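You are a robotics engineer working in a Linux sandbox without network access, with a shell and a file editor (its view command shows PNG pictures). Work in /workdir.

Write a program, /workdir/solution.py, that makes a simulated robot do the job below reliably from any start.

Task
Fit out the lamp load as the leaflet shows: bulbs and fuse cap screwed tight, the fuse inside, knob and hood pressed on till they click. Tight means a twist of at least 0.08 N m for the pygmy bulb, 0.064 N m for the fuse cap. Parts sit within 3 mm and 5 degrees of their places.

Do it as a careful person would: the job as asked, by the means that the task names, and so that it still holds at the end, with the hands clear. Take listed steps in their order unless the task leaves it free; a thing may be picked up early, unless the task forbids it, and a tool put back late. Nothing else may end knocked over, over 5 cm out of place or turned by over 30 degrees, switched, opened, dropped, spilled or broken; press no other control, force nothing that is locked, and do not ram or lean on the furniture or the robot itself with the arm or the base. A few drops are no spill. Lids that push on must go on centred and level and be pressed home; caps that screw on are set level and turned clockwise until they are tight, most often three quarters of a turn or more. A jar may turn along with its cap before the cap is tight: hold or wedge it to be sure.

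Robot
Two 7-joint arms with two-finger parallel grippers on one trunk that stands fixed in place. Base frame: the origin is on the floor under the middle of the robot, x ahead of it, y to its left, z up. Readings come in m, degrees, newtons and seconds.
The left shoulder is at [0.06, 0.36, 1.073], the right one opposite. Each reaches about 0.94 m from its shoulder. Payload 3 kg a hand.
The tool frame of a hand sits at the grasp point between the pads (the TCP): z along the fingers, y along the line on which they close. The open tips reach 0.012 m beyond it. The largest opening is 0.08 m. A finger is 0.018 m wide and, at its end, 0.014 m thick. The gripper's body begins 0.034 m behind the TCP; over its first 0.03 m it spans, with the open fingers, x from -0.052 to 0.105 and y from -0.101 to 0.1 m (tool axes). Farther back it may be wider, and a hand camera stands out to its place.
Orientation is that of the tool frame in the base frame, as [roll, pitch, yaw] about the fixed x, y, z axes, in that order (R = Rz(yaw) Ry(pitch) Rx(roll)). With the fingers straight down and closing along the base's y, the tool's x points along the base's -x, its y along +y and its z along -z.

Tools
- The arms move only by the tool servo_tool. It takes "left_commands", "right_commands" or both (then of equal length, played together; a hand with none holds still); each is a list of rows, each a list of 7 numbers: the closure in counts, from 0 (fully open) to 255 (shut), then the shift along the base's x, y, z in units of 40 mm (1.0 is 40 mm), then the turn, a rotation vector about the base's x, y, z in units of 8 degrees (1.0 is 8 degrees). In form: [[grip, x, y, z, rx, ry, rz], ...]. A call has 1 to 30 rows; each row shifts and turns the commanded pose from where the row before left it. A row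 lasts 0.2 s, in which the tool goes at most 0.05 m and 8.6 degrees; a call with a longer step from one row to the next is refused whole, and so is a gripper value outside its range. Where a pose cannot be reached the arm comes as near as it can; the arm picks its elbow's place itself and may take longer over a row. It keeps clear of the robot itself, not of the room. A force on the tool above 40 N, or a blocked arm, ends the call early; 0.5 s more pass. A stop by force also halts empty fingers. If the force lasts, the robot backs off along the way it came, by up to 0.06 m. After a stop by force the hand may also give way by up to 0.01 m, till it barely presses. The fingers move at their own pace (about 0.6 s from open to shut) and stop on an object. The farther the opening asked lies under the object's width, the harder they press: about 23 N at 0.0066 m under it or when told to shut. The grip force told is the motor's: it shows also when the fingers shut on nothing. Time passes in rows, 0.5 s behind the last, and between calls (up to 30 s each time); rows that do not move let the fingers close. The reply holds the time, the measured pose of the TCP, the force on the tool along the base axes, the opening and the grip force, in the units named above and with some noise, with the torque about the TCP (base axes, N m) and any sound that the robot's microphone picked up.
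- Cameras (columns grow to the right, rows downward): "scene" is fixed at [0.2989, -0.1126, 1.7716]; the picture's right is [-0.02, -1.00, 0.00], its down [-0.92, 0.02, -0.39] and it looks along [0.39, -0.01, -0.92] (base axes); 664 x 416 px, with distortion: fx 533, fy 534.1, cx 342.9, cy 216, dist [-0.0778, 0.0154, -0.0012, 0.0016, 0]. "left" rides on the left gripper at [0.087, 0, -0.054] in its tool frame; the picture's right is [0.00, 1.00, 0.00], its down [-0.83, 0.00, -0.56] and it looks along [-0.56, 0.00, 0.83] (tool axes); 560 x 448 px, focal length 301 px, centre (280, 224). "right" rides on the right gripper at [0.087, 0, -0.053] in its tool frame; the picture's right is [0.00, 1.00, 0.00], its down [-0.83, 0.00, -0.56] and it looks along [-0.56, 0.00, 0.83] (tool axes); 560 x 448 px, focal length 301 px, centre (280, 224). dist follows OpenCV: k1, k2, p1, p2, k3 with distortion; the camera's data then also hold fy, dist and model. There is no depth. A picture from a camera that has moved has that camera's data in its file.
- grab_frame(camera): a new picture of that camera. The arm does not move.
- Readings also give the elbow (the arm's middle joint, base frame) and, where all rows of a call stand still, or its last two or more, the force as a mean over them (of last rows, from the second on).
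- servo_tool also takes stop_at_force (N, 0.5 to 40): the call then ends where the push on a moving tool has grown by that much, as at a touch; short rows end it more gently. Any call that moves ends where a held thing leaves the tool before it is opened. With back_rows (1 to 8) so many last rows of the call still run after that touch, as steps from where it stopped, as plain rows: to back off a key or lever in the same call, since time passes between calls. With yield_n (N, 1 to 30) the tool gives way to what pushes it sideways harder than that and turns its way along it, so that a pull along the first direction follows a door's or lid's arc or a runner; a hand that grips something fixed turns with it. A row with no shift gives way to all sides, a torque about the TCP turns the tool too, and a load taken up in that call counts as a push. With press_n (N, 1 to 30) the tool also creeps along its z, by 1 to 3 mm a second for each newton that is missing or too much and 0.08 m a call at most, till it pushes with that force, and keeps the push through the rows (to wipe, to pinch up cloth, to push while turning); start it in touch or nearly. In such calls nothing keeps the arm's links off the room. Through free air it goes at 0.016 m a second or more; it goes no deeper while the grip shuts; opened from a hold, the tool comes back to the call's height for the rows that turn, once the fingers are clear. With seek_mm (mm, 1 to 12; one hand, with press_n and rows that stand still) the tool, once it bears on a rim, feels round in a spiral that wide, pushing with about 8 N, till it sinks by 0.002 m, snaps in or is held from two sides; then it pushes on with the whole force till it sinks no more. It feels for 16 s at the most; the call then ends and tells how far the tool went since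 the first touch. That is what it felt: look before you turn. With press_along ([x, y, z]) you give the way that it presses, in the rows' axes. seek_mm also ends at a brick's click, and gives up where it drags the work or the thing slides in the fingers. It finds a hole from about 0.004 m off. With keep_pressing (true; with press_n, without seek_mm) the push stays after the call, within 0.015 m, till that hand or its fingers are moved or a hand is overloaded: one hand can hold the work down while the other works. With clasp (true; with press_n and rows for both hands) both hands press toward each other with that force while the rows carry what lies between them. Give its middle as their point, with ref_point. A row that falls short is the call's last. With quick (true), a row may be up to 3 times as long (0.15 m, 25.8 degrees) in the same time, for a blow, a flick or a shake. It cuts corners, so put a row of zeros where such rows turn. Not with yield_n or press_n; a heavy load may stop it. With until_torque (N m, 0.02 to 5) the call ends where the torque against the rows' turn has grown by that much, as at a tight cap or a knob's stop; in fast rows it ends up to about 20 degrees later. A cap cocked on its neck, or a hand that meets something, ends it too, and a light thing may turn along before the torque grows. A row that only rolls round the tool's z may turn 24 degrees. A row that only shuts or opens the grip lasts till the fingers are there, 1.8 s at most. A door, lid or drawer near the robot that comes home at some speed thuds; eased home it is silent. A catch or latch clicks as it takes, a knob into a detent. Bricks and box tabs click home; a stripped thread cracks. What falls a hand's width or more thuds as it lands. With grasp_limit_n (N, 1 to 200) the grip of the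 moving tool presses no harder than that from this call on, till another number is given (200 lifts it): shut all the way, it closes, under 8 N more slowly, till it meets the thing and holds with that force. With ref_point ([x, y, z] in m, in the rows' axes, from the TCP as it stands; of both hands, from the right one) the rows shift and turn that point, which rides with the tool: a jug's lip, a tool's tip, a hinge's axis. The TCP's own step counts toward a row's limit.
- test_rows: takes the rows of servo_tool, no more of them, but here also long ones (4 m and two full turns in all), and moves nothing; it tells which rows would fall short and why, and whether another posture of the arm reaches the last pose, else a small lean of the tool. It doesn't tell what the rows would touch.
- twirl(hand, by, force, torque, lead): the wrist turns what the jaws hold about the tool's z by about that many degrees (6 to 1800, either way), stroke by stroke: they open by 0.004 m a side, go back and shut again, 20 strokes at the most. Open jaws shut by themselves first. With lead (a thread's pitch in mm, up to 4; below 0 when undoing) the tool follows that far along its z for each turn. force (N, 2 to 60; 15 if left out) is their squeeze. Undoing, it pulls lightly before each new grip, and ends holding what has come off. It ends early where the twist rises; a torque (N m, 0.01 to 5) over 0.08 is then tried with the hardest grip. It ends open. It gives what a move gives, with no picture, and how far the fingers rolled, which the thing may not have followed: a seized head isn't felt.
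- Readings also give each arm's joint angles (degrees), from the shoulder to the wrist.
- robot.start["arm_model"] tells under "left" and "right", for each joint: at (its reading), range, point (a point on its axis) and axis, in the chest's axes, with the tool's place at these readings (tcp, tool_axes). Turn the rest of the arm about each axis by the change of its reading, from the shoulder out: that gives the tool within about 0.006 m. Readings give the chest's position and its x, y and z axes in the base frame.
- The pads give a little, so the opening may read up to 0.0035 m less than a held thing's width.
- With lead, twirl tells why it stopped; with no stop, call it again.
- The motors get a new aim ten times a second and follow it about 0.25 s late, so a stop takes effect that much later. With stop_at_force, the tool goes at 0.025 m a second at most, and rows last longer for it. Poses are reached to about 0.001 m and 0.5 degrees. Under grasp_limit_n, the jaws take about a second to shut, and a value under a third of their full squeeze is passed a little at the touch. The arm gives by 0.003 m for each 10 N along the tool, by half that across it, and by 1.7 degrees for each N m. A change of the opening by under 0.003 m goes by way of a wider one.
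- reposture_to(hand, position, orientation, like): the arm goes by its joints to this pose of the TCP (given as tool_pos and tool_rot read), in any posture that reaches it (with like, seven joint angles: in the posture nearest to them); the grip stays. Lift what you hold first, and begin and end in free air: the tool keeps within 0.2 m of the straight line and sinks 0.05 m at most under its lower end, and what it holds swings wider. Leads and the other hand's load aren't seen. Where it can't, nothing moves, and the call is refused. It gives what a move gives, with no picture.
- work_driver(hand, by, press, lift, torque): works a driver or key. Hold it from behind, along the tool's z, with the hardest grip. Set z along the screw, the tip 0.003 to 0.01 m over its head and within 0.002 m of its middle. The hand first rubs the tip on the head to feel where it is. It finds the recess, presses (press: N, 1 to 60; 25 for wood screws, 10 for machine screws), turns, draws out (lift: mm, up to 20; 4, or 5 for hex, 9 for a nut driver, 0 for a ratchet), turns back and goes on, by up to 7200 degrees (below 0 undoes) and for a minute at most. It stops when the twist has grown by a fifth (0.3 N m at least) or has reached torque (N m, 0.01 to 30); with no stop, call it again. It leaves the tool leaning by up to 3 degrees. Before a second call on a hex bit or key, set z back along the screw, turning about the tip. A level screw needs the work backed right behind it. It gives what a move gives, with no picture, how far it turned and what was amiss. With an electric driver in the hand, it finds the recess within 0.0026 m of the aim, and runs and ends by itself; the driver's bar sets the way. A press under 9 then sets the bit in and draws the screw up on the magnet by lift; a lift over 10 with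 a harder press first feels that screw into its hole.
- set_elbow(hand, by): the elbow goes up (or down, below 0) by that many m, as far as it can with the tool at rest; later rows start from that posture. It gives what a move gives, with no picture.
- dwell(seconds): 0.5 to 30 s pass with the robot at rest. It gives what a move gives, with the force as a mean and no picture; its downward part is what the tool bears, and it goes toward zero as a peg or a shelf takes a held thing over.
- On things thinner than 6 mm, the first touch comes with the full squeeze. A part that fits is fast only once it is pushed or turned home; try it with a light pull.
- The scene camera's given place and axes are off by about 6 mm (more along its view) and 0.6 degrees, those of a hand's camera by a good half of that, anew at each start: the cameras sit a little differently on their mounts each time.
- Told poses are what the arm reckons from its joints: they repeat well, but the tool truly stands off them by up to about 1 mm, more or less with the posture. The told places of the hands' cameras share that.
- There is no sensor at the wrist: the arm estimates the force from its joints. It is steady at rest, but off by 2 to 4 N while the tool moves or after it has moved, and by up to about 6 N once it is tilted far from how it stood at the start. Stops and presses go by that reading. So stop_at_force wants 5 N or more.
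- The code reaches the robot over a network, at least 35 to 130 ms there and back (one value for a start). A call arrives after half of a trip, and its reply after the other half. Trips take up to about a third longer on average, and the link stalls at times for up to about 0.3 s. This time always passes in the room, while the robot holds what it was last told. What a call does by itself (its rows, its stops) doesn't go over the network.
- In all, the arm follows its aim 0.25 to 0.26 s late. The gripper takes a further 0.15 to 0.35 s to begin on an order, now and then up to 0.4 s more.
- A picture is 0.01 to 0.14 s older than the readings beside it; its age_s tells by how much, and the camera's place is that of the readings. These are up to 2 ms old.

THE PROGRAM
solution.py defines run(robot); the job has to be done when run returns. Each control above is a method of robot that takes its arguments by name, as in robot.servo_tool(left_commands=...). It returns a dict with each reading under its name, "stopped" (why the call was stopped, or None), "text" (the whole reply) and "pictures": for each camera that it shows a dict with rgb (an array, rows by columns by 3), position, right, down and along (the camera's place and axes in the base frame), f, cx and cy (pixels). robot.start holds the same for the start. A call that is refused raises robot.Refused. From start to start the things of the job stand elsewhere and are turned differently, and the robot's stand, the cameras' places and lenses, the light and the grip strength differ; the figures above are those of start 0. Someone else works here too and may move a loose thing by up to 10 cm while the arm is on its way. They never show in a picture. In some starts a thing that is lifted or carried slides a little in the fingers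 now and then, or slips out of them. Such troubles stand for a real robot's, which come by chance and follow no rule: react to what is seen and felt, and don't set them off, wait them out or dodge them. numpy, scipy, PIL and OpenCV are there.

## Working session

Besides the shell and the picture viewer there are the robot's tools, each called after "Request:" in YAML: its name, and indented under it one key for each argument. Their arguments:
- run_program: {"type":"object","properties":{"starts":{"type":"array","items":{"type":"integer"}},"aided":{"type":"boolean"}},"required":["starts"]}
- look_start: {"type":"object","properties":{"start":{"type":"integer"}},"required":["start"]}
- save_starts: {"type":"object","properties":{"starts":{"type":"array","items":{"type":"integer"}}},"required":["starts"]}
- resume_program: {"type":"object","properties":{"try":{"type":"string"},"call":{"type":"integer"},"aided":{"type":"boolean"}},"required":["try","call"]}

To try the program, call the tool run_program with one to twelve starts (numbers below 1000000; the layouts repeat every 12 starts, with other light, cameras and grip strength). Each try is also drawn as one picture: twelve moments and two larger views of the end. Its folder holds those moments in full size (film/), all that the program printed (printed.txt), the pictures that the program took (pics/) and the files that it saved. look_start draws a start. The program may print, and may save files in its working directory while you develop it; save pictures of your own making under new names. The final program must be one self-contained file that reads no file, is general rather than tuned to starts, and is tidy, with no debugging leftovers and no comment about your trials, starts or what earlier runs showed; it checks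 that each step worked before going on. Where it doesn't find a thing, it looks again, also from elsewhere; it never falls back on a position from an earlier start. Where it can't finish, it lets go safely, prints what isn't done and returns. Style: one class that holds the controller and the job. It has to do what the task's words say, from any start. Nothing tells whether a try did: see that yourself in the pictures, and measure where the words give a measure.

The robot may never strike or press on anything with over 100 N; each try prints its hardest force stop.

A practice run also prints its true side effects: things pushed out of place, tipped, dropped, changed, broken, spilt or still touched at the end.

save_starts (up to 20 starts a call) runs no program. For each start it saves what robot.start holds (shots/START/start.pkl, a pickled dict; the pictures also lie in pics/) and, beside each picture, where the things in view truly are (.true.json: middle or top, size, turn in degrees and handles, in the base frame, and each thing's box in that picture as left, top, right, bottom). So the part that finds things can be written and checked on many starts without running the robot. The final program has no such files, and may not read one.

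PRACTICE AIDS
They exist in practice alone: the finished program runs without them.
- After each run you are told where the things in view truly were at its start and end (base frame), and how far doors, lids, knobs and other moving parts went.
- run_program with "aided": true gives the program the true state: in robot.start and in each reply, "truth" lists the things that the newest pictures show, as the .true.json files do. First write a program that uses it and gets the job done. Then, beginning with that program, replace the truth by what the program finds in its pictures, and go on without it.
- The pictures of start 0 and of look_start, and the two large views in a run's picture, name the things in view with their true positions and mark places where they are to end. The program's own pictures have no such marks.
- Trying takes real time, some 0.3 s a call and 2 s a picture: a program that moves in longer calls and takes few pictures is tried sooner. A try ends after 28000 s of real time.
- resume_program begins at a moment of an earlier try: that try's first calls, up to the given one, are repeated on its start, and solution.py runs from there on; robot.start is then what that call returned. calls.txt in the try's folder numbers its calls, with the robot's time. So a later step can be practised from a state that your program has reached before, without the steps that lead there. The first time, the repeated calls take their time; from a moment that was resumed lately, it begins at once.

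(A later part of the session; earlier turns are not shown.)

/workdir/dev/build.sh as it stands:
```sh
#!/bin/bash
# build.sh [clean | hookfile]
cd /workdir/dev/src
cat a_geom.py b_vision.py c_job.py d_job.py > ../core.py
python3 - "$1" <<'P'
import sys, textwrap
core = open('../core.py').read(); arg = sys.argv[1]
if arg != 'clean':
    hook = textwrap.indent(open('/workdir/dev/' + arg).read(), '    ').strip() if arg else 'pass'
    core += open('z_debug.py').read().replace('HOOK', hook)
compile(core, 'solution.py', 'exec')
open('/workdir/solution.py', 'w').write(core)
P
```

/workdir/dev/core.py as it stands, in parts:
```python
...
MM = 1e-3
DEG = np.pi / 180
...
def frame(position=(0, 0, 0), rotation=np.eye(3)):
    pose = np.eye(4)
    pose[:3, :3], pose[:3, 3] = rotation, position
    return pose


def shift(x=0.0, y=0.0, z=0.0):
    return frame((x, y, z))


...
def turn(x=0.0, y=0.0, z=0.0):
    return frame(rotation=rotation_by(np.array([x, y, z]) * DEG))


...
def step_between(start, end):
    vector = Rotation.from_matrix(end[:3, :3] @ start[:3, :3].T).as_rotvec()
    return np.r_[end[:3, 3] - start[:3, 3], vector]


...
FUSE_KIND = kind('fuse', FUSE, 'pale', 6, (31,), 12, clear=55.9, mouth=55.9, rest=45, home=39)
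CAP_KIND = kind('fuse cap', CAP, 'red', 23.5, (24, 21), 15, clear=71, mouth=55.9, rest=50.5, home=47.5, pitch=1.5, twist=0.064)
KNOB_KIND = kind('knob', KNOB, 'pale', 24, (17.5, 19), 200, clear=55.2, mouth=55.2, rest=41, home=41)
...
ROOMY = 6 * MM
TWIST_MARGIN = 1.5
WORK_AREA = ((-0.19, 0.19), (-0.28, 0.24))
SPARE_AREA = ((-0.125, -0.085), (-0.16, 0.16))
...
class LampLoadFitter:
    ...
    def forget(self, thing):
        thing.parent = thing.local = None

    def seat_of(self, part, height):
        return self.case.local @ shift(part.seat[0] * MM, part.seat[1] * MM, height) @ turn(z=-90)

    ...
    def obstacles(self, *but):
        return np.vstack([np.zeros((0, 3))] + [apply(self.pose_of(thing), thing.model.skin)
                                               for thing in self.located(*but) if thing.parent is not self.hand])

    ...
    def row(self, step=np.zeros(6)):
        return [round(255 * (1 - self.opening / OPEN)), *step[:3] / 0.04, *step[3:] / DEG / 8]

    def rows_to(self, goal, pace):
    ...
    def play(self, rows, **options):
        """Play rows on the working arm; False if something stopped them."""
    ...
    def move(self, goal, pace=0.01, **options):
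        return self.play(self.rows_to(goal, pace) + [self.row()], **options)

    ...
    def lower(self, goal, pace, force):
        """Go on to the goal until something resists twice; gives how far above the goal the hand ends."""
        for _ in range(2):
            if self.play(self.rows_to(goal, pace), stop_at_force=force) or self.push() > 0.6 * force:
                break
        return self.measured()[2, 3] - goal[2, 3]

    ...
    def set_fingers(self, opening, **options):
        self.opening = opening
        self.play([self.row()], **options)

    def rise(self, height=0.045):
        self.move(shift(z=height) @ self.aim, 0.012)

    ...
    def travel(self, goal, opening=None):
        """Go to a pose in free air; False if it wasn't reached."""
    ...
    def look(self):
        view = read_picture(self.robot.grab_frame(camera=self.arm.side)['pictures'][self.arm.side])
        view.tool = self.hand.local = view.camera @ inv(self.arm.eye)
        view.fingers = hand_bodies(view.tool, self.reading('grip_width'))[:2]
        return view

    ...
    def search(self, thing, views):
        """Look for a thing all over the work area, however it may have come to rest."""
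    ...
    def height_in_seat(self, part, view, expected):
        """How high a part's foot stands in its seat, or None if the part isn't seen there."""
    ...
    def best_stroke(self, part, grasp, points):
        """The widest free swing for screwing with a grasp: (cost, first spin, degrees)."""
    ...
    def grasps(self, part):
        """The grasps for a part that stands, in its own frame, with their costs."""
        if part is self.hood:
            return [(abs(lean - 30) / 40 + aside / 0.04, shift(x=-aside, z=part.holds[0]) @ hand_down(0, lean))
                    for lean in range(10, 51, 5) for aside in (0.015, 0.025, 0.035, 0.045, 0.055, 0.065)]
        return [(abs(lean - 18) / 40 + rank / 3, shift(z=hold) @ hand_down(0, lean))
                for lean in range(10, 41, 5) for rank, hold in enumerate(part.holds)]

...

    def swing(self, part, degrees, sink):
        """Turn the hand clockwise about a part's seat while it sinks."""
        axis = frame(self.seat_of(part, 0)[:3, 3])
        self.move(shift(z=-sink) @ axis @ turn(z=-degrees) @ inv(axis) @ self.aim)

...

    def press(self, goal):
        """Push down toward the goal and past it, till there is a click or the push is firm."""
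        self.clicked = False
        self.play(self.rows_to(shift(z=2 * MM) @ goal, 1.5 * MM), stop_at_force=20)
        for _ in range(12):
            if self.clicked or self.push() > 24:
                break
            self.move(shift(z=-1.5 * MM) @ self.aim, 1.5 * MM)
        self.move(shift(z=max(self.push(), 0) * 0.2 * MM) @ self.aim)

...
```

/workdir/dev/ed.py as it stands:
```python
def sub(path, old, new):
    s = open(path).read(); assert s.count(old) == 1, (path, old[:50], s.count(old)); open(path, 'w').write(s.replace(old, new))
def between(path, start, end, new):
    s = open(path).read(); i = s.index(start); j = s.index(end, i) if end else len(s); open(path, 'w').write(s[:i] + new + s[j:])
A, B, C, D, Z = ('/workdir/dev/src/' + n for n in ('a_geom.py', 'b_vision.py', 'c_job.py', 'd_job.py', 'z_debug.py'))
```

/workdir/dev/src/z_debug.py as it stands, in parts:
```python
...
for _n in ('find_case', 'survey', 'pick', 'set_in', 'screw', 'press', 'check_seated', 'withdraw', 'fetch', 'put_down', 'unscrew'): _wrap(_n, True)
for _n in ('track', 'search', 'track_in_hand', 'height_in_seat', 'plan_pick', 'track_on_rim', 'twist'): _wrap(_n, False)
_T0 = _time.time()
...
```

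```bash
cd /workdir/dev; python3 - <<'E'
import sys; sys.path.insert(0,'/workdir/dev')
from ed import *
between(D, "    def swing(self, part, degrees, sink):", "    def press(self, goal):", '''    def swing(self, part, degrees, sink=0.0, **options):
        """Turn the hand clockwise about a part's seat while it sinks; False if it was stopped."""
        axis = frame(self.seat_of(part, 0)[:3, 3])
        end = shift(z=-sink) @ axis @ turn(z=-degrees) @ inv(axis) @ self.aim
        return self.play(self.rows_to(end, 0.01), **options)

    def regrip(self, part, tool):
        """Let go of a part in its seat, turn the hand back to a pose and grip it afresh."""
        self.opening = part.width + 7 * MM
        rows = [self.row()] + self.rows_to(tool, 0.01)
        self.opening = 0
        self.play(rows + [self.row()], grasp_limit_n=part.squeeze)

    def feels_tight(self, part, tool, degrees):
        """Whether a part that is down resists a further turn with more than the twist asked."""
        self.regrip(part, tool)
        resists = not self.swing(part, min(degrees, 40), until_torque=TWIST_MARGIN * part.twist)
        # A stop by torque swings the hand back a little, so a last stroke slips on unstopped.
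        self.regrip(part, tool)
        self.swing(part, min(degrees, 60))
        return resists

    def screw(self, part):
        """Screw a part in, stroke by stroke, till it is seen to be down and felt to be tight."""
        points = self.obstacles(part)
        grasp = min(self.grasps(part), key=lambda option: option[0] + self.best_stroke(part, option[1], points)[0])[1]
        cost, spin, degrees = self.best_stroke(part, grasp, points)
        if cost == np.inf:
            raise RuntimeError(f'there is no room to turn the {part.name}')
        height, opening, sink = part.local[2, 3], part.width + 7 * MM, part.pitch * degrees / 360

        def tool(by=0):
            return self.seat_of(part, height) @ turn(z=spin - by) @ grasp

        change = step_between(self.aim, tool(degrees))
        if norm(change[:3]) > 2 * MM or norm(change[3:5]) > 4 * DEG or abs(change[5]) > 9 * DEG:
            self.rise(0.03)
            if not (self.travel(shift(z=0.03) @ tool(), opening) and self.lower(tool(), 0.005, 8) < 2 * MM):
                self.rise()
                return self.forget(part)
        down = False
        for _ in range(12):
            for _ in range(int(np.clip(np.ceil((height - part.home + 0.4 * MM) / sink), 1, 400 // degrees))):
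                self.regrip(part, tool())
                self.swing(part, degrees, np.clip(height - part.home, 0, sink))
                height = max(height - sink, part.home)
            tight = down and self.feels_tight(part, tool(), degrees)
            self.set_fingers(opening)
            self.move(tool(np.clip(spin - 90, 0, degrees)))  # from the front, no neighbour hides the part
            height = self.height_in_seat(part, self.look(), height)
            down = height is not None and height < part.home + 1.2 * MM
            part.done = tight and down
            if part.done or height is None:
                break
        self.rise()
        if height is None:
            self.forget(part)
        elif not part.done:
            raise RuntimeError(f'the {part.name} does not screw tight')

''')
sub(C, "TWIST_MARGIN = 1.5\n", "TWIST_MARGIN = 1.25\n")
sub(C, "(24, 21), 15, clear=71", "(24, 21), 20, clear=71")
sub(Z, "'track_on_rim', 'twist')", "'track_on_rim', 'feels_tight')")
E
cat > tw.py <<'E'
# per screwed part: yaw at insertion, heights/yaws at looks, torque tests, and how far the last yaw is from the stop
import sys,re,glob
for run in sorted(sum((glob.glob('/workdir/runs/' + a + '*') for a in sys.argv[1:]), []), key=lambda r: (r[:17], int(r.split('start')[1]))):
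    out=[]; on=False; y0=None
    for l in open(run+'/log.txt'):
        y=re.search(r'true yaw ([-0-9.]+)',l)
        if l.startswith(' track_in_hand') and y: y0=float(y.group(1))
        if l.startswith('>>'):
            on=l.startswith('>> screw')
            if on: out.append([l.split('#')[0][9:].strip(), '', None])
        elif on and l.startswith(' feels'): out[-1][1]+=' '+l.split('->')[1].split()[0][0]
        elif on and l.startswith(' height'):
            out[-1][1]+=' '+l.split('->')[1].split()[0][:4]
            if y and y0 is not None: out[-1][2]=(float(y.group(1))-y0+(900 if 'bulb' in out[-1][0] else 720)+180)%360-180
    print(run.split('/')[-1], ' | '.join('%s%s short %s'%tuple(o) for o in out))
E
./build.sh
```

```text
(no output)
```

Request:
run_program:
  starts: [49,35,45,50,57,58,59,60]
  aided: true

```text
start 49: the program ran to its end; ended at 1048 s after 462 calls; force stops 0; side effects: none; picture: runs/037_start49/film.png
truly, at the start (base frame, m): slim fuse middle [0.876, 0.194, 0.76], turned -97.0 degrees; pygmy bulb middle [0.736, 0.211, 0.771], turned -97.0 degrees; pygmy bulb middle [0.782, 0.205, 0.771], turned -97.0 degrees; pygmy bulb middle [0.829, 0.2, 0.771], turned -97.0 degrees; fuse cap middle [0.697, 0.14, 0.753], turned -66.0 degrees; cream knob middle [0.697, 0.068, 0.749], turned -98.0 degrees; amber hood middle [0.741, -0.094, 0.78], turned 5.0 degrees; test button middle [0.527, 0.936, 0.796], slid to -0.0 (shut 0.0, open 0.002); soldering iron middle [0.66, 0.5, 0.802], turned 0.0 degrees; red tray middle [0.615, 0.855, 0.771], turned -88.0 degrees; tester power switch middle [0.531, 0.98, 0.798], slid to 0.0 (shut 0.0, open 0.01); leaflet middle [0.899, -0.383, 0.873], turned -90.0 degrees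; triac tester middle [0.555, 0.985, 0.778], turned -96.0 degrees; brass wool middle [0.7, 0.6, 0.783], slid to -0.0 (shut 0.0, open 0.012); brass wool pot middle [0.7, 0.6, 0.775], turned -90.0 degrees; lamp load case middle [0.795, 0.06, 0.772], turned -90.0 degrees
truly, at the end (base frame, m): pygmy bulb middle [0.809, 0.017, 0.816], turned 108.0 degrees; pygmy bulb middle [0.82, 0.104, 0.816], turned 116.0 degrees; pygmy bulb middle [0.814, 0.06, 0.816], turned 68.0 degrees; fuse cap middle [0.771, 0.124, 0.801], turned -27.0 degrees; cream knob middle [0.757, 0.009, 0.79], turned -94.0 degrees; amber hood middle [0.814, 0.06, 0.817], turned -97.0 degrees; soldering iron middle [0.66, 0.5, 0.802], turned 0.0 degrees; iron cord middle [0.658, 0.429, 0.767]; iron rest middle [0.671, 0.5, 0.789], turned -90.0 degrees
truly, parts that move: test button slides from 0 (shut) to 2 (open) mm: -0 at the start, -0 to -0 on the way, -0 at the end; tester power switch slides from 0 (shut) to 10 (open) mm: 0 at the start, 0 to 0 on the way, 0 at the end; brass wool slides from 0 (shut) to 12 (open) mm: -0 at the start, -0 to -0 on the way, -0 at the end; top drawer unit drawer slides from 0 (shut) to 485 (open) mm: 0 at the start, 0 to 0 on the way, 0 at the end; top middle parts cabinet drawer slides from 0 (shut) to 125 (open) mm: 0 at the start, 0 to 0 on the way, 0 at the end; middle middle parts cabinet drawer slides from 0 (shut) to 125 (open) mm: 0 at the start, 0 to 0 on the way, 0 at the end; middle left parts cabinet drawer slides from 0 (shut) to 125 (open) mm: 0 at the start, 0 to 0 on the way, 0 at the end; top left parts cabinet drawer slides from 0 (shut) to 125 (open) mm: 0 at the start, 0 to 0 on the way, 0 at the end
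t 1048 wall 1370 calls 462

start 35: the program ran to its end; ended at 771 s after 347 calls; force stops 0; side effects: none; picture: runs/037_start35/film.png
truly, at the start (base frame, m): slim fuse middle [0.843, 0.196, 0.76], turned -91.0 degrees; pygmy bulb middle [0.702, 0.199, 0.771], turned -91.0 degrees; pygmy bulb middle [0.749, 0.198, 0.771], turned -91.0 degrees; pygmy bulb middle [0.796, 0.197, 0.771], turned -91.0 degrees; fuse cap middle [0.684, 0.086, 0.753], turned -103.0 degrees; cream knob middle [0.712, 0.008, 0.749], turned -88.0 degrees; amber hood middle [0.809, -0.099, 0.78], turned 6.0 degrees; soldering iron middle [0.66, 0.5, 0.802], turned 0.0 degrees; iron cord middle [0.658, 0.429, 0.767]; iron rest middle [0.671, 0.5, 0.789], turned -90.0 degrees; bulb rack middle [0.772, 0.198, 0.748], turned -91.0 degrees; lamp load case middle [0.795, 0.06, 0.772], turned -90.0 degrees; brass wool middle [0.7, 0.6, 0.783], slid to -0.0 (shut 0.0, open 0.012); brass wool pot middle [0.7, 0.6, 0.775], turned -90.0 degrees
truly, at the end (base frame, m): pygmy bulb middle [0.814, 0.017, 0.816], turned 118.0 degrees; pygmy bulb middle [0.818, 0.105, 0.816], turned 126.0 degrees; pygmy bulb middle [0.816, 0.061, 0.816], turned 59.0 degrees; fuse cap middle [0.768, 0.121, 0.801], turned -60.0 degrees; cream knob middle [0.763, 0.005, 0.79], turned -78.0 degrees; amber hood middle [0.816, 0.061, 0.817], turned -92.0 degrees; soldering iron middle [0.66, 0.5, 0.802], turned 0.0 degrees; iron cord middle [0.658, 0.429, 0.767]; iron rest middle [0.671, 0.5, 0.789], turned -90.0 degrees
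truly, parts that move: brass wool slides from 0 (shut) to 12 (open) mm: -0 at the start, -0 to -0 on the way, -0 at the end; top drawer unit drawer slides from 0 (shut) to 485 (open) mm: 0 at the start, 0 to 0 on the way, 0 at the end; temperature dial turns from 0 (shut) to 240 (open) degrees: 0 at the start, 0 to 0 on the way, 0 at the end; bottom left parts cabinet drawer slides from 0 (shut) to 125 (open) mm: 0 at the start, 0 to 0 on the way, 0 at the end; middle drawer unit drawer slides from 0 (shut) to 485 (open) mm: 0 at the start, 0 to 0 on the way, 0 at the end
t 771 wall 1157 calls 347

start 45: the program ran to its end; ended at 705 s after 328 calls; force stops 0; side effects: none; picture: runs/037_start45/film.png
truly, at the start (base frame, m): slim fuse middle [0.841, 0.243, 0.76], turned -92.0 degrees; pygmy bulb middle [0.7, 0.247, 0.771], turned -92.0 degrees; pygmy bulb middle [0.747, 0.245, 0.771], turned -92.0 degrees; pygmy bulb middle [0.794, 0.244, 0.771], turned -92.0 degrees; fuse cap middle [0.709, 0.158, 0.753], turned -88.0 degrees; cream knob middle [0.685, 0.052, 0.749], turned -103.0 degrees; amber hood middle [0.781, -0.099, 0.78], turned -8.0 degrees; test button middle [0.527, 0.936, 0.796], slid to -0.0 (shut 0.0, open 0.002); red tray middle [0.615, 0.855, 0.771], turned -88.0 degrees; tester power switch middle [0.531, 0.98, 0.798], slid to 0.0 (shut 0.0, open 0.01); soldering iron middle [0.66, 0.5, 0.802], turned 0.0 degrees; lamp load case middle [0.795, 0.06, 0.772], turned -90.0 degrees; triac tester middle [0.555, 0.985, 0.778], turned -96.0 degrees; brass wool middle [0.7, 0.6, 0.783], slid to -0.0 (shut 0.0, open 0.012)
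truly, at the end (base frame, m): pygmy bulb middle [0.815, 0.015, 0.816], turned 117.0 degrees; pygmy bulb middle [0.821, 0.103, 0.816], turned 125.0 degrees; pygmy bulb middle [0.818, 0.059, 0.816], turned 61.0 degrees; fuse cap middle [0.771, 0.121, 0.801], turned -48.0 degrees; cream knob middle [0.764, 0.005, 0.79], turned -86.0 degrees; amber hood middle [0.818, 0.059, 0.817], turned -93.0 degrees; soldering iron middle [0.66, 0.5, 0.802], turned 0.0 degrees; iron cord middle [0.658, 0.429, 0.767]; iron rest middle [0.671, 0.5, 0.789], turned -90.0 degrees
truly, parts that move: test button slides from 0 (shut) to 2 (open) mm: -0 at the start, -0 to -0 on the way, -0 at the end; tester power switch slides from 0 (shut) to 10 (open) mm: 0 at the start, 0 to 0 on the way, 0 at the end; brass wool slides from 0 (shut) to 12 (open) mm: -0 at the start, -0 to -0 on the way, -0 at the end; top drawer unit drawer slides from 0 (shut) to 485 (open) mm: 0 at the start, 0 to 0 on the way, 0 at the end; top middle parts cabinet drawer slides from 0 (shut) to 125 (open) mm: 0 at the start, 0 to 0 on the way, 0 at the end; temperature dial turns from 0 (shut) to 240 (open) degrees: 0 at the start, 0 to 0 on the way, 0 at the end; soldering station switch slides from 0 (shut) to 10 (open) mm: 0 at the start, 0 to 0 on the way, 0 at the end; middle drawer unit drawer slides from 0 (shut) to 485 (open) mm: 0 at the start, 0 to 0 on the way, 0 at the end
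t 705 wall 1007 calls 328

start 50: the program ran to its end; ended at 720 s after 334 calls; force stops 0; side effects: none; picture: runs/037_start50/film.png
truly, at the start (base frame, m): slim fuse middle [0.868, 0.24, 0.76], turned -84.0 degrees; pygmy bulb middle [0.727, 0.226, 0.771], turned -84.0 degrees; pygmy bulb middle [0.774, 0.231, 0.771], turned -84.0 degrees; pygmy bulb middle [0.821, 0.235, 0.771], turned -84.0 degrees; fuse cap middle [0.706, 0.172, 0.753], turned -79.0 degrees; cream knob middle [0.661, 0.031, 0.749], turned -114.0 degrees; amber hood middle [0.77, -0.112, 0.78], turned -3.0 degrees; iron cord middle [0.658, 0.429, 0.767]; soldering iron middle [0.66, 0.5, 0.802], turned 0.0 degrees; iron rest middle [0.67, 0.5, 0.789], turned -90.0 degrees; bulb rack middle [0.797, 0.233, 0.748], turned -84.0 degrees; lamp load case middle [0.795, 0.06, 0.772], turned -90.0 degrees; temperature dial middle [0.836, 0.499, 0.79], turned to 0.0 degrees (shut 0.0, open 240.0); brass wool middle [0.7, 0.6, 0.783], slid to -0.0 (shut 0.0, open 0.012); brass wool pot middle [0.7, 0.6, 0.775], turned -90.0 degrees; soldering station switch middle [0.855, 0.553, 0.798], slid to 0.0 (shut 0.0, open 0.01)
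truly, at the end (base frame, m): pygmy bulb middle [0.815, 0.015, 0.816], turned 120.0 degrees; pygmy bulb middle [0.824, 0.103, 0.816], turned 129.0 degrees; pygmy bulb middle [0.819, 0.059, 0.816], turned 61.0 degrees; fuse cap middle [0.774, 0.122, 0.801], turned -8.0 degrees; cream knob middle [0.763, 0.006, 0.79], turned -99.0 degrees; amber hood middle [0.819, 0.059, 0.817], turned -95.0 degrees; iron cord middle [0.658, 0.429, 0.767]; iron rest middle [0.67, 0.5, 0.789], turned -90.0 degrees
truly, parts that move: temperature dial turns from 0 (shut) to 240 (open) degrees: 0 at the start, 0 to 0 on the way, 0 at the end; brass wool slides from 0 (shut) to 12 (open) mm: -0 at the start, -0 to -0 on the way, -0 at the end; soldering station switch slides from 0 (shut) to 10 (open) mm: 0 at the start, 0 to 0 on the way, 0 at the end; top drawer unit drawer slides from 0 (shut) to 485 (open) mm: 0 at the start, 0 to 0 on the way, 0 at the end; top middle parts cabinet drawer slides from 0 (shut) to 125 (open) mm: 0 at the start, 0 to 0 on the way, 0 at the end; middle left parts cabinet drawer slides from 0 (shut) to 125 (open) mm: 0 at the start, 0 to 0 on the way, 0 at the end; bottom left parts cabinet drawer slides from 0 (shut) to 125 (open) mm: 0 at the start, 0 to 0 on the way, 0 at the end; middle drawer unit drawer slides from 0 (shut) to 485 (open) mm: 0 at the start, 0 to 0 on the way, 0 at the end
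t 720 wall 1013 calls 334

start 57: the program ran to its end; ended at 688 s after 315 calls; force stops 0; side effects: none; picture: runs/037_start57/film.png
truly, at the start (base frame, m): slim fuse middle [0.841, 0.243, 0.76], turned -92.0 degrees; pygmy bulb middle [0.7, 0.247, 0.771], turned -92.0 degrees; pygmy bulb middle [0.747, 0.245, 0.771], turned -92.0 degrees; pygmy bulb middle [0.794, 0.244, 0.771], turned -92.0 degrees; fuse cap middle [0.709, 0.158, 0.753], turned -88.0 degrees; cream knob middle [0.685, 0.052, 0.749], turned -103.0 degrees; amber hood middle [0.781, -0.099, 0.78], turned -8.0 degrees; test button middle [0.527, 0.936, 0.796], slid to -0.0 (shut 0.0, open 0.002); lamp load case middle [0.795, 0.06, 0.772], turned -90.0 degrees; tester power switch middle [0.531, 0.98, 0.798], slid to 0.0 (shut 0.0, open 0.01); red tray middle [0.615, 0.855, 0.771], turned -88.0 degrees; leaflet middle [0.902, -0.387, 0.873], turned -90.0 degrees; soldering iron middle [0.66, 0.5, 0.802], turned 0.0 degrees; triac tester middle [0.555, 0.985, 0.778], turned -96.0 degrees
truly, at the end (base frame, m): pygmy bulb middle [0.814, 0.016, 0.816], turned 116.0 degrees; pygmy bulb middle [0.82, 0.104, 0.816], turned 124.0 degrees; pygmy bulb middle [0.817, 0.06, 0.816], turned 57.0 degrees; fuse cap middle [0.771, 0.121, 0.801], turned -73.0 degrees; cream knob middle [0.762, 0.006, 0.79], turned -87.0 degrees; amber hood middle [0.817, 0.06, 0.817], turned -95.0 degrees; soldering iron middle [0.66, 0.5, 0.802], turned 0.0 degrees; iron cord middle [0.658, 0.429, 0.767]; iron rest middle [0.671, 0.5, 0.789], turned -90.0 degrees
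truly, parts that move: test button slides from 0 (shut) to 2 (open) mm: -0 at the start, -0 to -0 on the way, -0 at the end; tester power switch slides from 0 (shut) to 10 (open) mm: 0 at the start, 0 to 0 on the way, 0 at the end; top drawer unit drawer slides from 0 (shut) to 485 (open) mm: 0 at the start, 0 to 0 on the way, 0 at the end; temperature dial turns from 0 (shut) to 240 (open) degrees: 0 at the start, 0 to 0 on the way, 0 at the end; soldering station switch slides from 0 (shut) to 10 (open) mm: 0 at the start, 0 to 0 on the way, 0 at the end; middle drawer unit drawer slides from 0 (shut) to 485 (open) mm: 0 at the start, 0 to 0 on the way, 0 at the end
t 688 wall 1039 calls 315

start 58: the program ran to its end; ended at 734 s after 347 calls; force stops 0; side effects: none; picture: runs/037_start58/film.png
truly, at the start (base frame, m): slim fuse middle [0.853, 0.213, 0.76], turned -85.0 degrees; pygmy bulb middle [0.713, 0.2, 0.771], turned -85.0 degrees; pygmy bulb middle [0.76, 0.204, 0.771], turned -85.0 degrees; pygmy bulb middle [0.807, 0.209, 0.771], turned -85.0 degrees; fuse cap middle [0.667, 0.139, 0.753], turned -90.0 degrees; cream knob middle [0.689, 0.059, 0.749], turned -55.0 degrees; amber hood middle [0.82, -0.088, 0.78], turned -1.0 degrees; soldering iron middle [0.66, 0.5, 0.802], turned 0.0 degrees; iron cord middle [0.658, 0.429, 0.767]; iron rest middle [0.671, 0.5, 0.789], turned -90.0 degrees; brass wool middle [0.7, 0.6, 0.783], slid to -0.0 (shut 0.0, open 0.012); brass wool pot middle [0.7, 0.6, 0.775], turned -90.0 degrees; leaflet middle [0.81, -0.384, 0.873], turned -91.0 degrees; temperature dial middle [0.836, 0.499, 0.79], turned to 0.0 degrees (shut 0.0, open 240.0); bulb rack middle [0.783, 0.207, 0.748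], turned -85.0 degrees; lamp load case middle [0.795, 0.06, 0.772], turned -90.0 degrees
truly, at the end (base frame, m): pygmy bulb middle [0.816, 0.016, 0.816], turned 126.0 degrees; pygmy bulb middle [0.817, 0.104, 0.816], turned 134.0 degrees; pygmy bulb middle [0.817, 0.06, 0.816], turned 64.0 degrees; fuse cap middle [0.767, 0.119, 0.801], turned -55.0 degrees; cream knob middle [0.764, 0.003, 0.79], turned -35.0 degrees; amber hood middle [0.817, 0.06, 0.817], turned -91.0 degrees; soldering iron middle [0.66, 0.5, 0.802], turned 0.0 degrees; iron cord middle [0.658, 0.429, 0.767]; iron rest middle [0.671, 0.5, 0.789], turned -90.0 degrees; leaflet middle [0.81, -0.384, 0.873], turned -91.0 degrees
truly, parts that move: brass wool slides from 0 (shut) to 12 (open) mm: -0 at the start, -0 to -0 on the way, -0 at the end; temperature dial turns from 0 (shut) to 240 (open) degrees: 0 at the start, 0 to 0 on the way, 0 at the end; soldering station switch slides from 0 (shut) to 10 (open) mm: 0 at the start, 0 to 0 on the way, 0 at the end; top drawer unit drawer slides from 0 (shut) to 485 (open) mm: 0 at the start, 0 to 0 on the way, 0 at the end; top middle parts cabinet drawer slides from 0 (shut) to 125 (open) mm: 0 at the start, 0 to 0 on the way, 0 at the end; middle middle parts cabinet drawer slides from 0 (shut) to 125 (open) mm: 0 at the start, 0 to 0 on the way, 0 at the end; top right parts cabinet drawer slides from 0 (shut) to 125 (open) mm: 0 at the start, 0 to 0 on the way, 0 at the end; middle left parts cabinet drawer slides from 0 (shut) to 125 (open) mm: 0 at the start, 0 to 0 on the way, 0 at the end
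t 734 wall 1114 calls 347

start 59: the program ran to its end; ended at 787 s after 374 calls; force stops 0; side effects: none; picture: runs/037_start59/film.png
truly, at the start (base frame, m): slim fuse middle [0.843, 0.196, 0.76], turned -91.0 degrees; pygmy bulb middle [0.702, 0.199, 0.771], turned -91.0 degrees; pygmy bulb middle [0.749, 0.198, 0.771], turned -91.0 degrees; pygmy bulb middle [0.796, 0.197, 0.771], turned -91.0 degrees; fuse cap middle [0.684, 0.086, 0.753], turned -103.0 degrees; cream knob middle [0.712, 0.008, 0.749], turned -88.0 degrees; amber hood middle [0.809, -0.099, 0.78], turned 6.0 degrees; soldering iron middle [0.66, 0.5, 0.802], turned 0.0 degrees; iron cord middle [0.658, 0.429, 0.767]; iron rest middle [0.671, 0.5, 0.789], turned -90.0 degrees; leaflet middle [0.87, -0.384, 0.873], turned -88.0 degrees
truly, at the end (base frame, m): pygmy bulb middle [0.814, 0.018, 0.816], turned 119.0 degrees; pygmy bulb middle [0.817, 0.106, 0.816], turned 127.0 degrees; pygmy bulb middle [0.815, 0.062, 0.816], turned 61.0 degrees; fuse cap middle [0.766, 0.122, 0.801], turned -57.0 degrees; cream knob middle [0.763, 0.006, 0.79], turned -80.0 degrees; amber hood middle [0.815, 0.062, 0.817], turned -92.0 degrees; soldering iron middle [0.66, 0.5, 0.802], turned 0.0 degrees; iron cord middle [0.658, 0.429, 0.767]; iron rest middle [0.671, 0.5, 0.789], turned -90.0 degrees
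truly, parts that move: top drawer unit drawer slides from 0 (shut) to 485 (open) mm: 0 at the start, 0 to 0 on the way, 0 at the end; temperature dial turns from 0 (shut) to 240 (open) degrees: 0 at the start, 0 to 0 on the way, 0 at the end; soldering station switch slides from 0 (shut) to 10 (open) mm: 0 at the start, 0 to 0 on the way, 0 at the end; bottom left parts cabinet drawer slides from 0 (shut) to 125 (open) mm: 0 at the start, 0 to 0 on the way, 0 at the end; middle left parts cabinet drawer slides from 0 (shut) to 125 (open) mm: 0 at the start, 0 to 0 on the way, 0 at the end; middle drawer unit drawer slides from 0 (shut) to 485 (open) mm: 0 at the start, 0 to 0 on the way, 0 at the end
t 787 wall 1186 calls 374

start 60: the program ran to its end; ended at 812 s after 370 calls; force stops 0; side effects: none; picture: runs/037_start60/film.png
truly, at the start (base frame, m): slim fuse middle [0.837, 0.224, 0.76], turned -88.0 degrees; pygmy bulb middle [0.696, 0.217, 0.771], turned -88.0 degrees; pygmy bulb middle [0.743, 0.219, 0.771], turned -88.0 degrees; pygmy bulb middle [0.79, 0.221, 0.771], turned -88.0 degrees; fuse cap middle [0.681, 0.076, 0.753], turned -95.0 degrees; cream knob middle [0.687, -0.016, 0.749], turned -91.0 degrees; amber hood middle [0.751, -0.106, 0.78], turned 11.0 degrees; iron cord middle [0.658, 0.429, 0.767]; soldering iron middle [0.66, 0.5, 0.802], turned 0.0 degrees; lamp load case middle [0.795, 0.06, 0.772], turned -90.0 degrees; iron rest middle [0.671, 0.5, 0.789], turned -90.0 degrees; bulb rack middle [0.766, 0.22, 0.748], turned -88.0 degrees; leaflet middle [0.899, -0.383, 0.873], turned -90.0 degrees
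truly, at the end (base frame, m): pygmy bulb middle [0.812, 0.014, 0.816], turned 116.0 degrees; pygmy bulb middle [0.824, 0.102, 0.816], turned 125.0 degrees; pygmy bulb middle [0.818, 0.058, 0.816], turned 57.0 degrees; fuse cap middle [0.775, 0.123, 0.801], turned -52.0 degrees; cream knob middle [0.759, 0.008, 0.79], turned -77.0 degrees; amber hood middle [0.818, 0.058, 0.817], turned -98.0 degrees; soldering iron middle [0.66, 0.5, 0.802], turned 0.0 degrees; iron cord middle [0.658, 0.429, 0.767]; iron rest middle [0.671, 0.5, 0.789], turned -90.0 degrees
truly, parts that move: top drawer unit drawer slides from 0 (shut) to 485 (open) mm: 0 at the start, 0 to 0 on the way, 0 at the end; middle drawer unit drawer slides from 0 (shut) to 485 (open) mm: 0 at the start, 0 to 0 on the way, 0 at the end
t 812 wall 1124 calls 370
```

```bash
cd /workdir/dev; python3 tw.py 037; python3 ev.py 037
```

```text
037_start35 bulb 52.6 49.6 F 49.4 T 49.3 short -2.0 | bulb 52.6 49.7 F 49.3 T 49.4 short -1.0 | bulb 52.8 49.7 T 49.1 short 0.0 | fuse cap 48.3 T 47.3 short -1.0
037_start45 bulb 52.6 49.7 T 49.5 short -1.0 | bulb 52.6 49.6 T 49.3 short -1.0 | bulb 52.8 49.9 T 49.2 short 0.0 | fuse cap 48.4 T 47.5 short -1.0
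037_start49 bulb 52.7 49.6 T 49.3 short 0.0 | bulb 52.5 49.6 F 49.3 T 49.2 short -1.0 | bulb 52.9 49.9 F 49.2 F 49.1 F 49.2 F 49.1 F 49.1 F 49.2 T 49.1 short -4.0 | fuse cap 48.5 F 47.6 F 47.5 F 47.5 F 47.5 F 47.4 F 47.5 T 47.6 short -2.0
037_start50 bulb 52.6 49.3 T 49.3 short -1.0 | bulb 52.7 49.6 T 49.3 short -2.0 | bulb 52.6 49.3 T 48.8 short -1.0 | fuse cap 48.5 T 47.4 short -2.0
037_start57 bulb 52.5 49.5 T 49.2 short -1.0 | bulb 52.7 49.7 T 49.4 short -2.0 | bulb 52.8 49.8 T 49.1 short -1.0 | fuse cap 48.7 T 47.4 short -32.0
037_start58 bulb 52.5 49.5 T 49.2 short -1.0 | bulb 52.6 50.0 T 49.2 short -1.0 | bulb 52.8 49.8 T 49.2 short 0.0 | fuse cap 48.6 T 47.6 short 1.0
037_start59 bulb 52.5 49.5 T 49.2 short -1.0 | bulb 52.6 49.6 T 49.3 short -1.0 | bulb 52.9 49.7 F 49.1 F 49.1 T 49.1 short -1.0 | fuse cap 48.4 F 47.4 T 47.5 short 0.0
037_start60 bulb 52.5 49.5 T 49.2 short -2.0 | bulb 52.6 49.4 F 49.4 T 49.3 short -2.0 | bulb 52.4 49.8 F 49.1 T 49.1 short -2.0 | fuse cap 48.5 T 47.5 short -1.0
037_start35 END 771s wall 1157 [   snaps 2
     #66 screw bulb: feels_tight bulb err(0.7 -0.2 -0.5)
     #131 screw bulb: feels_tight bulb err(0.5 -0.0 -0.1)
     #329 set_in hood: track case -> False err(0.7 -0.7 1.1)
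037_start45 END 705s wall 1007 [   snaps 2
037_start49 END 1048s wall 1370    snaps 2
     #119 screw bulb: feels_tight bulb err(0.9 0.5 -0.4)
     #199 screw bulb: feels_tight bulb err(-0.1 -0.5 -1.2)
     #210 screw bulb: feels_tight bulb err(0.3 -0.6 -1.1)
     #221 screw bulb: feels_tight bulb err(0.3 0.1 -1.0)
     #232 screw bulb: feels_tight bulb err(0.3 -0.1 -1.0)
     #243 screw bulb: feels_tight bulb err(0.7 -0.5 -1.0)
     #254 screw bulb: feels_tight bulb err(0.7 -0.7 -1.0)
     #337 screw fuse cap: feels_tight fuse cap err(-1.0 0.6 -1.0)
     #348 screw fuse cap: feels_tight fuse cap err(-1.2 0.1 -0.9)
     #359 screw fuse cap: feels_tight fuse cap err(-0.9 1.0 -1.0)
     #370 screw fuse cap: feels_tight fuse cap err(-1.1 0.4 -0.8)
     #381 screw fuse cap: feels_tight fuse cap err(-0.8 -0.1 -1.2)
     #390 screw fuse cap: feels_tight fuse cap err(-0.4 0.4 -1.0)
037_start50 END 720s wall 1013 [   snaps 2
037_start57 END 688s wall 1039 [   snaps 2
037_start58 END 734s wall 1114 [  {'set_in bulb': 4, 'survey fuse cap': 2, 'pick fuse cap': 2} snaps 2
     #225 pick fuse cap: track fuse cap -> False err(-53.4 52.8 -0.2)
     #235 search fuse cap err(-0.0 0.2 0.1)tilt 0
037_start59 END 787s wall 1186 [   snaps 2
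     #192 screw bulb: feels_tight bulb err(0.2 -0.5 -1.4)
     #203 screw bulb: feels_tight bulb err(0.4 0.3 -1.4)
     #213 screw bulb: (817.9 60.0 831.8) 'stopped in row 3 (left hand): the held thing left the tool; the comma
     #300 screw fuse cap: feels_tight fuse cap err(-0.8 0.6 -1.0)
     #358 set_in hood: track case -> False err(0.2 -1.7 0.6)
037_start60 END 812s wall 1124 [  {'survey hood': 2, 'pick hood': 2, 'set_in hood': 2, 'put_down hood': 1} snaps 2
     #120 screw bulb: feels_tight bulb err(1.0 1.1 0.0)
     #211 screw bulb: feels_tight bulb err(0.2 1.3 0.0)
     #339 search hood err(1.8 0.9 -1.3)tilt 0
```

```bash
cd /workdir/dev; ls; wc -l src/*; cp -r src old/src_v3a; cat build.sh; cat src/a_geom.py
```

```text
base.py
build.sh
cal.pkl
core.py
ed.py
ev.py
fit0.py
grid.py
h1.py
h_drop.py
h_elbow.py
h_far.py
h_lay.py
h_mix.py
h_noscrew.py
h_reach.py
h_twist.py
inhand.py
last.sh
lg.sh
mont.py
off.py
old
smoke.py
src
steps.py
t1.py
t10.py
t11.py
t12.py
t13.py
t14.py
t15.py
t16.py
t17.py
t2.py
t3.py
t4.py
t5.py
t6.py
t7.py
t8.py
t9.py
tw.py
  211 src/a_geom.py
  191 src/b_vision.py
  385 src/c_job.py
  394 src/d_job.py
   74 src/z_debug.py
 1255 total
#!/bin/bash
# build.sh [clean | hookfile]
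cd /workdir/dev/src
cat a_geom.py b_vision.py c_job.py d_job.py > ../core.py
python3 - "$1" <<'P'
import sys, textwrap
core = open('../core.py').read(); arg = sys.argv[1]
if arg != 'clean':
    hook = textwrap.indent(open('/workdir/dev/' + arg).read(), '    ').strip() if arg else 'pass'
    core += open('z_debug.py').read().replace('HOOK', hook)
compile(core, 'solution.py', 'exec')
open('/workdir/solution.py', 'w').write(core)
P
"""Fit out the lamp load: three bulbs, the fuse, its cap, the knob and the hood.

The left arm does the job with its hand camera; the right one only fetches what lies beyond it.
Every thing is modelled as a few convex pieces, which serve to find it in pictures, to tell what
hides it, and to keep the hand clear.
Poses are 4 x 4 matrices in metres; shapes are written in millimetres.
"""
from itertools import product
from operator import itemgetter
from types import SimpleNamespace as Record

import cv2
import numpy as np
from numpy.linalg import inv, norm
from scipy.ndimage import maximum_filter1d
from scipy.optimize import least_squares
from scipy.spatial import ConvexHull, cKDTree
from scipy.spatial.transform import Rotation

MM = 1e-3
DEG = np.pi / 180


# ---------------------------------------------------------------- poses

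def frame(position=(0, 0, 0), rotation=np.eye(3)):
    pose = np.eye(4)
    pose[:3, :3], pose[:3, 3] = rotation, position
    return pose


def shift(x=0.0, y=0.0, z=0.0):
    return frame((x, y, z))


def rotation_by(vector):
    return cv2.Rodrigues(np.array(vector, float))[0]


def turn(x=0.0, y=0.0, z=0.0):
    return frame(rotation=rotation_by(np.array([x, y, z]) * DEG))


def nudge(pose, step):
    """The pose shifted by step[:3] and turned about its own origin by step[3:]."""
    return frame(pose[:3, 3] + step[:3], rotation_by(step[3:]) @ pose[:3, :3])


def step_between(start, end):
    vector = Rotation.from_matrix(end[:3, :3] @ start[:3, :3].T).as_rotvec()
    return np.r_[end[:3, 3] - start[:3, 3], vector]


def apply(pose, points):
    return np.asarray(points) @ pose[:3, :3].T + pose[:3, 3]


def hand_down(yaw, lean):
    """Fingers down and closing along y, leant forward by lean, then turned by yaw."""
    return turn(z=yaw) @ turn(y=180 - lean)


def heading(pose):
    return np.arctan2(-pose[0, 1], pose[1, 1]) / DEG


def tilt(pose):
    return np.arccos(np.clip(pose[2, 2], -1, 1)) / DEG


def at_height(pose, height):
    return shift(z=height - pose[2, 3]) @ pose


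def resting(pose, stance):
    """A stance, which is a height and a tilt about y, at the place and heading of a pose."""
    return shift(*pose[:2, 3]) @ turn(z=heading(pose)) @ stance


def unrolled(pose):
    """The same pose of a round thing, with its y axis level."""
    return frame(pose[:3, 3]) @ turn(z=np.arctan2(pose[1, 2], pose[0, 2]) / DEG) @ turn(y=tilt(pose))


def is_near(pose, other, distance, degrees):
    step = step_between(pose, other)
    return norm(step[:3]) < distance and norm(step[3:]) < degrees * DEG


def tool_pose(reply, side):
    return frame(reply[f'{side}_tool_pos'], Rotation.from_euler('xyz', reply[f'{side}_tool_rot'], degrees=True).as_matrix())


def wrist_heading(tool):
    """The tool's heading, counted within the span that the last joint can turn."""
    return (heading(tool) - 110) % 360 - 250


def path_between(start, end, pace):
    """Poses from start to end, at most pace apart, that swing the wrist the way it can go."""
    first, last = wrist_heading(start), wrist_heading(end)
    lean = step_between(turn(z=-first) @ frame(rotation=start[:3, :3]), turn(z=-last) @ frame(rotation=end[:3, :3]))
    way = end[:3, 3] - start[:3, 3]
    count = int(max(norm(way) / pace, np.hypot(last - first, norm(lean) / DEG) / 8.4)) + 1
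    return [frame(start[:3, 3] + share * way) @ turn(z=first + share * (last - first))
            @ nudge(turn(z=-first) @ frame(rotation=start[:3, :3]), share * lean)
            for share in np.arange(1, count + 1) / count]


def grid(*spans, step):
    """All points, step apart, within the given (low, high) spans."""
    axes = [np.linspace(low, high, int((high - low) / step) // 2 * 2 + 1) if high - low >= 2 * step
            else [(low + high) / 2] for low, high in spans]
    return np.stack(np.meshgrid(*axes), -1).reshape(-1, len(spans))


# ---------------------------------------------------------------- shapes

def lathe(*profile, x=0.0, y=0.0):
    """Points of a round body from (radius, height) pairs."""
    angle = np.arange(32) * np.pi / 16
    return np.vstack([np.c_[x + r * np.cos(angle), y + r * np.sin(angle), np.full(32, z)]
                      for r, z in profile])


def block(xs, ys, zs):
    return np.array([(x, y, z) for x in xs for y in ys for z in zs], float)


def skin(points, triangles, spacing):
    """Evenly spread points on a surface of triangles."""
    found = []
    for a, b, c in points[triangles]:
        n = int(max(norm(b - a), norm(c - a), norm(c - b)) / spacing) + 1
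        i, j = np.nonzero(np.add.outer(np.arange(n + 1), np.arange(n + 1)) <= n)
        found.append(a + (np.outer(i, b - a) + np.outer(j, c - a)) / n)
    found = np.vstack(found)
    return found[np.unique(np.round(found / spacing), axis=0, return_index=True)[1]]


def shape(solids, marks=(), spacing=3.0):
    """A thing's model: convex solids, and flat marks whose outlines show on it."""
    solids = [np.asarray(points) * MM for points in solids]
    hulls = [ConvexHull(points) for points in solids]
    corners = np.vstack(solids)
    return Record(
        outlines=solids + [np.asarray(points) * MM for points in marks],
        planes=[np.unique(hull.equations.round(6), axis=0) for hull in hulls],
        bounds=[(points.min(0), points.max(0)) for points in solids],
        skin=np.vstack([skin(p, h.simplices, spacing * MM) for p, h in zip(solids, hulls)]),
        corners=corners, middle=(corners.min(0) + corners.max(0)) / 2, size=np.ptp(corners, axis=0))


SOCKETS = [(22, -44), (22, 44), (22, 0)]
HOLDER = (-29, 58)
SHAFT = (-29, -58)
RACK_HOLES = [-70.5, -23.5, 23.5, 70.5]

CASE = shape(
    [block((-51.6, 51.6), (-94, 94), (2.6, 37)),
     np.vstack([block((-1, 45), (-70.5, 70.5), (37, 40.6)), block((1.7, 42.3), (-67.8, 67.8), (44,))]),
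     lathe((7.8, 38.7), (7.8, 55.9), x=HOLDER[0], y=HOLDER[1]),
     lathe((10.9, 37), (10.9, 38.7), x=HOLDER[0], y=HOLDER[1]),
     lathe((2.9, 41), (2.9, 54.2), (2.3, 55.2), x=SHAFT[0], y=SHAFT[1]),
     lathe((5.25, 37), (5.25, 41), x=SHAFT[0], y=SHAFT[1])]
    + [lathe((13.5, 44), (13.5, 65), x=x, y=y) for x, y in SOCKETS],
    [lathe((13.5, 65), x=x, y=y) for x, y in SOCKETS], spacing=4)
RACK = shape([block((-95, 95), (-20, 20), (0, 16))], [block((-95, 95), (-20, 20), (16,))], spacing=4)
BULB = shape([lathe((7, 18.8), (13, 31.5), (13, 45.7), (11, 50), (7.3, 52.5), (2, 53.9)),
              lathe((2.9, 0), (6.6, 4.1), (6.6, 18.8))])
FUSE = shape([lathe((3.05, 0), (3.05, 31.4))], [lathe((3.05, 6)), lathe((3.05, 25.7))], spacing=2)
CAP = shape([lathe((11.6, 0), (11.6, 26.7))], [lathe((11.6, 26.7)), lathe((11.6, 0)), lathe((8.3, 0))])
KNOB = shape([lathe((12.1, 0), (12.1, 17.5))], [lathe((9.1, 18))])
HOOD = shape([block((-74, 74), (-26.5, 26.5), (0, 80))], spacing=4)
LEAFLET = shape([np.vstack([block((0, 3), (-420, 0), (0,)), block((140, 143), (-420, 0), (265,))]),
                 block((0, 193), (-420, 0), (0, 1.5))], spacing=8)

FINGER = shape([block((-9, 9), (0, 14), (-5, 12)),
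                np.vstack([block((-9, 9), (8, 14.5), (-5,)), block((-11, 11), (19, 27), (-22,))]),
                np.vstack([block((-11, 11), (19, 27), (-22,)), block((-11, 11), (12, 30), (-35,))])])
PAD_EDGES = np.array([[(-9, 41.5, -4.5), (-9, 46.8, -4.5)], [(-9, 40, -3), (-9, 40, 1)],
                      [(-7, 48.3, -4.5), (4, 48.3, -4.5)], [(7, 50.3, -2.5), (7, 50.3, 8.8)],
                      [(7, 41.5, 11.8), (7, 48.3, 11.8)]]) * MM
OPEN_PADS = Record(outlines=[*PAD_EDGES, *PAD_EDGES * (1, -1, 1)], planes=[], bounds=[])
PALM = shape([block((-22, 22), (-101, 101), (-105, -34)),
              block((-52, -22), (-18, 18), (-83, -45)),
              block((74, 113), (-19, 19), (-86, -47)),
              block((22, 90), (-10, 10), (-105, -70)),
              lathe((48, -105), (48, -150)),
              lathe((75, -150), (75, -270))], spacing=20)


def hand_bodies(tool, opening):
    """The gripper's (shape, pose) bodies."""
    return [(FINGER, tool @ shift(y=opening / 2)), (FINGER, tool @ turn(z=180) @ shift(y=opening / 2)),
            (PALM, tool)]


def gap(bodies, points, floor, enough):
    """The room between (shape, pose) bodies and some points or the floor, up to enough."""
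    for model, pose in bodies:
        corners = apply(pose, model.corners)
        enough = min(enough, corners[:, 2].min() - floor)
        local = points[points[:, 2] > corners[:, 2].min() - enough]
        local = apply(inv(pose), local[((local > corners.min(0) - enough) & (local < corners.max(0) + enough)).all(1)])
        for planes, (low, high) in zip(model.planes, model.bounds):
            if enough <= 0:
                return 0.0
            near = local[((local > low - enough) & (local < high + enough)).all(1)]
            enough = (near @ planes[:, :3].T + planes[:, 3]).max(1).min(initial=enough)
    return max(enough, 0.0)
```

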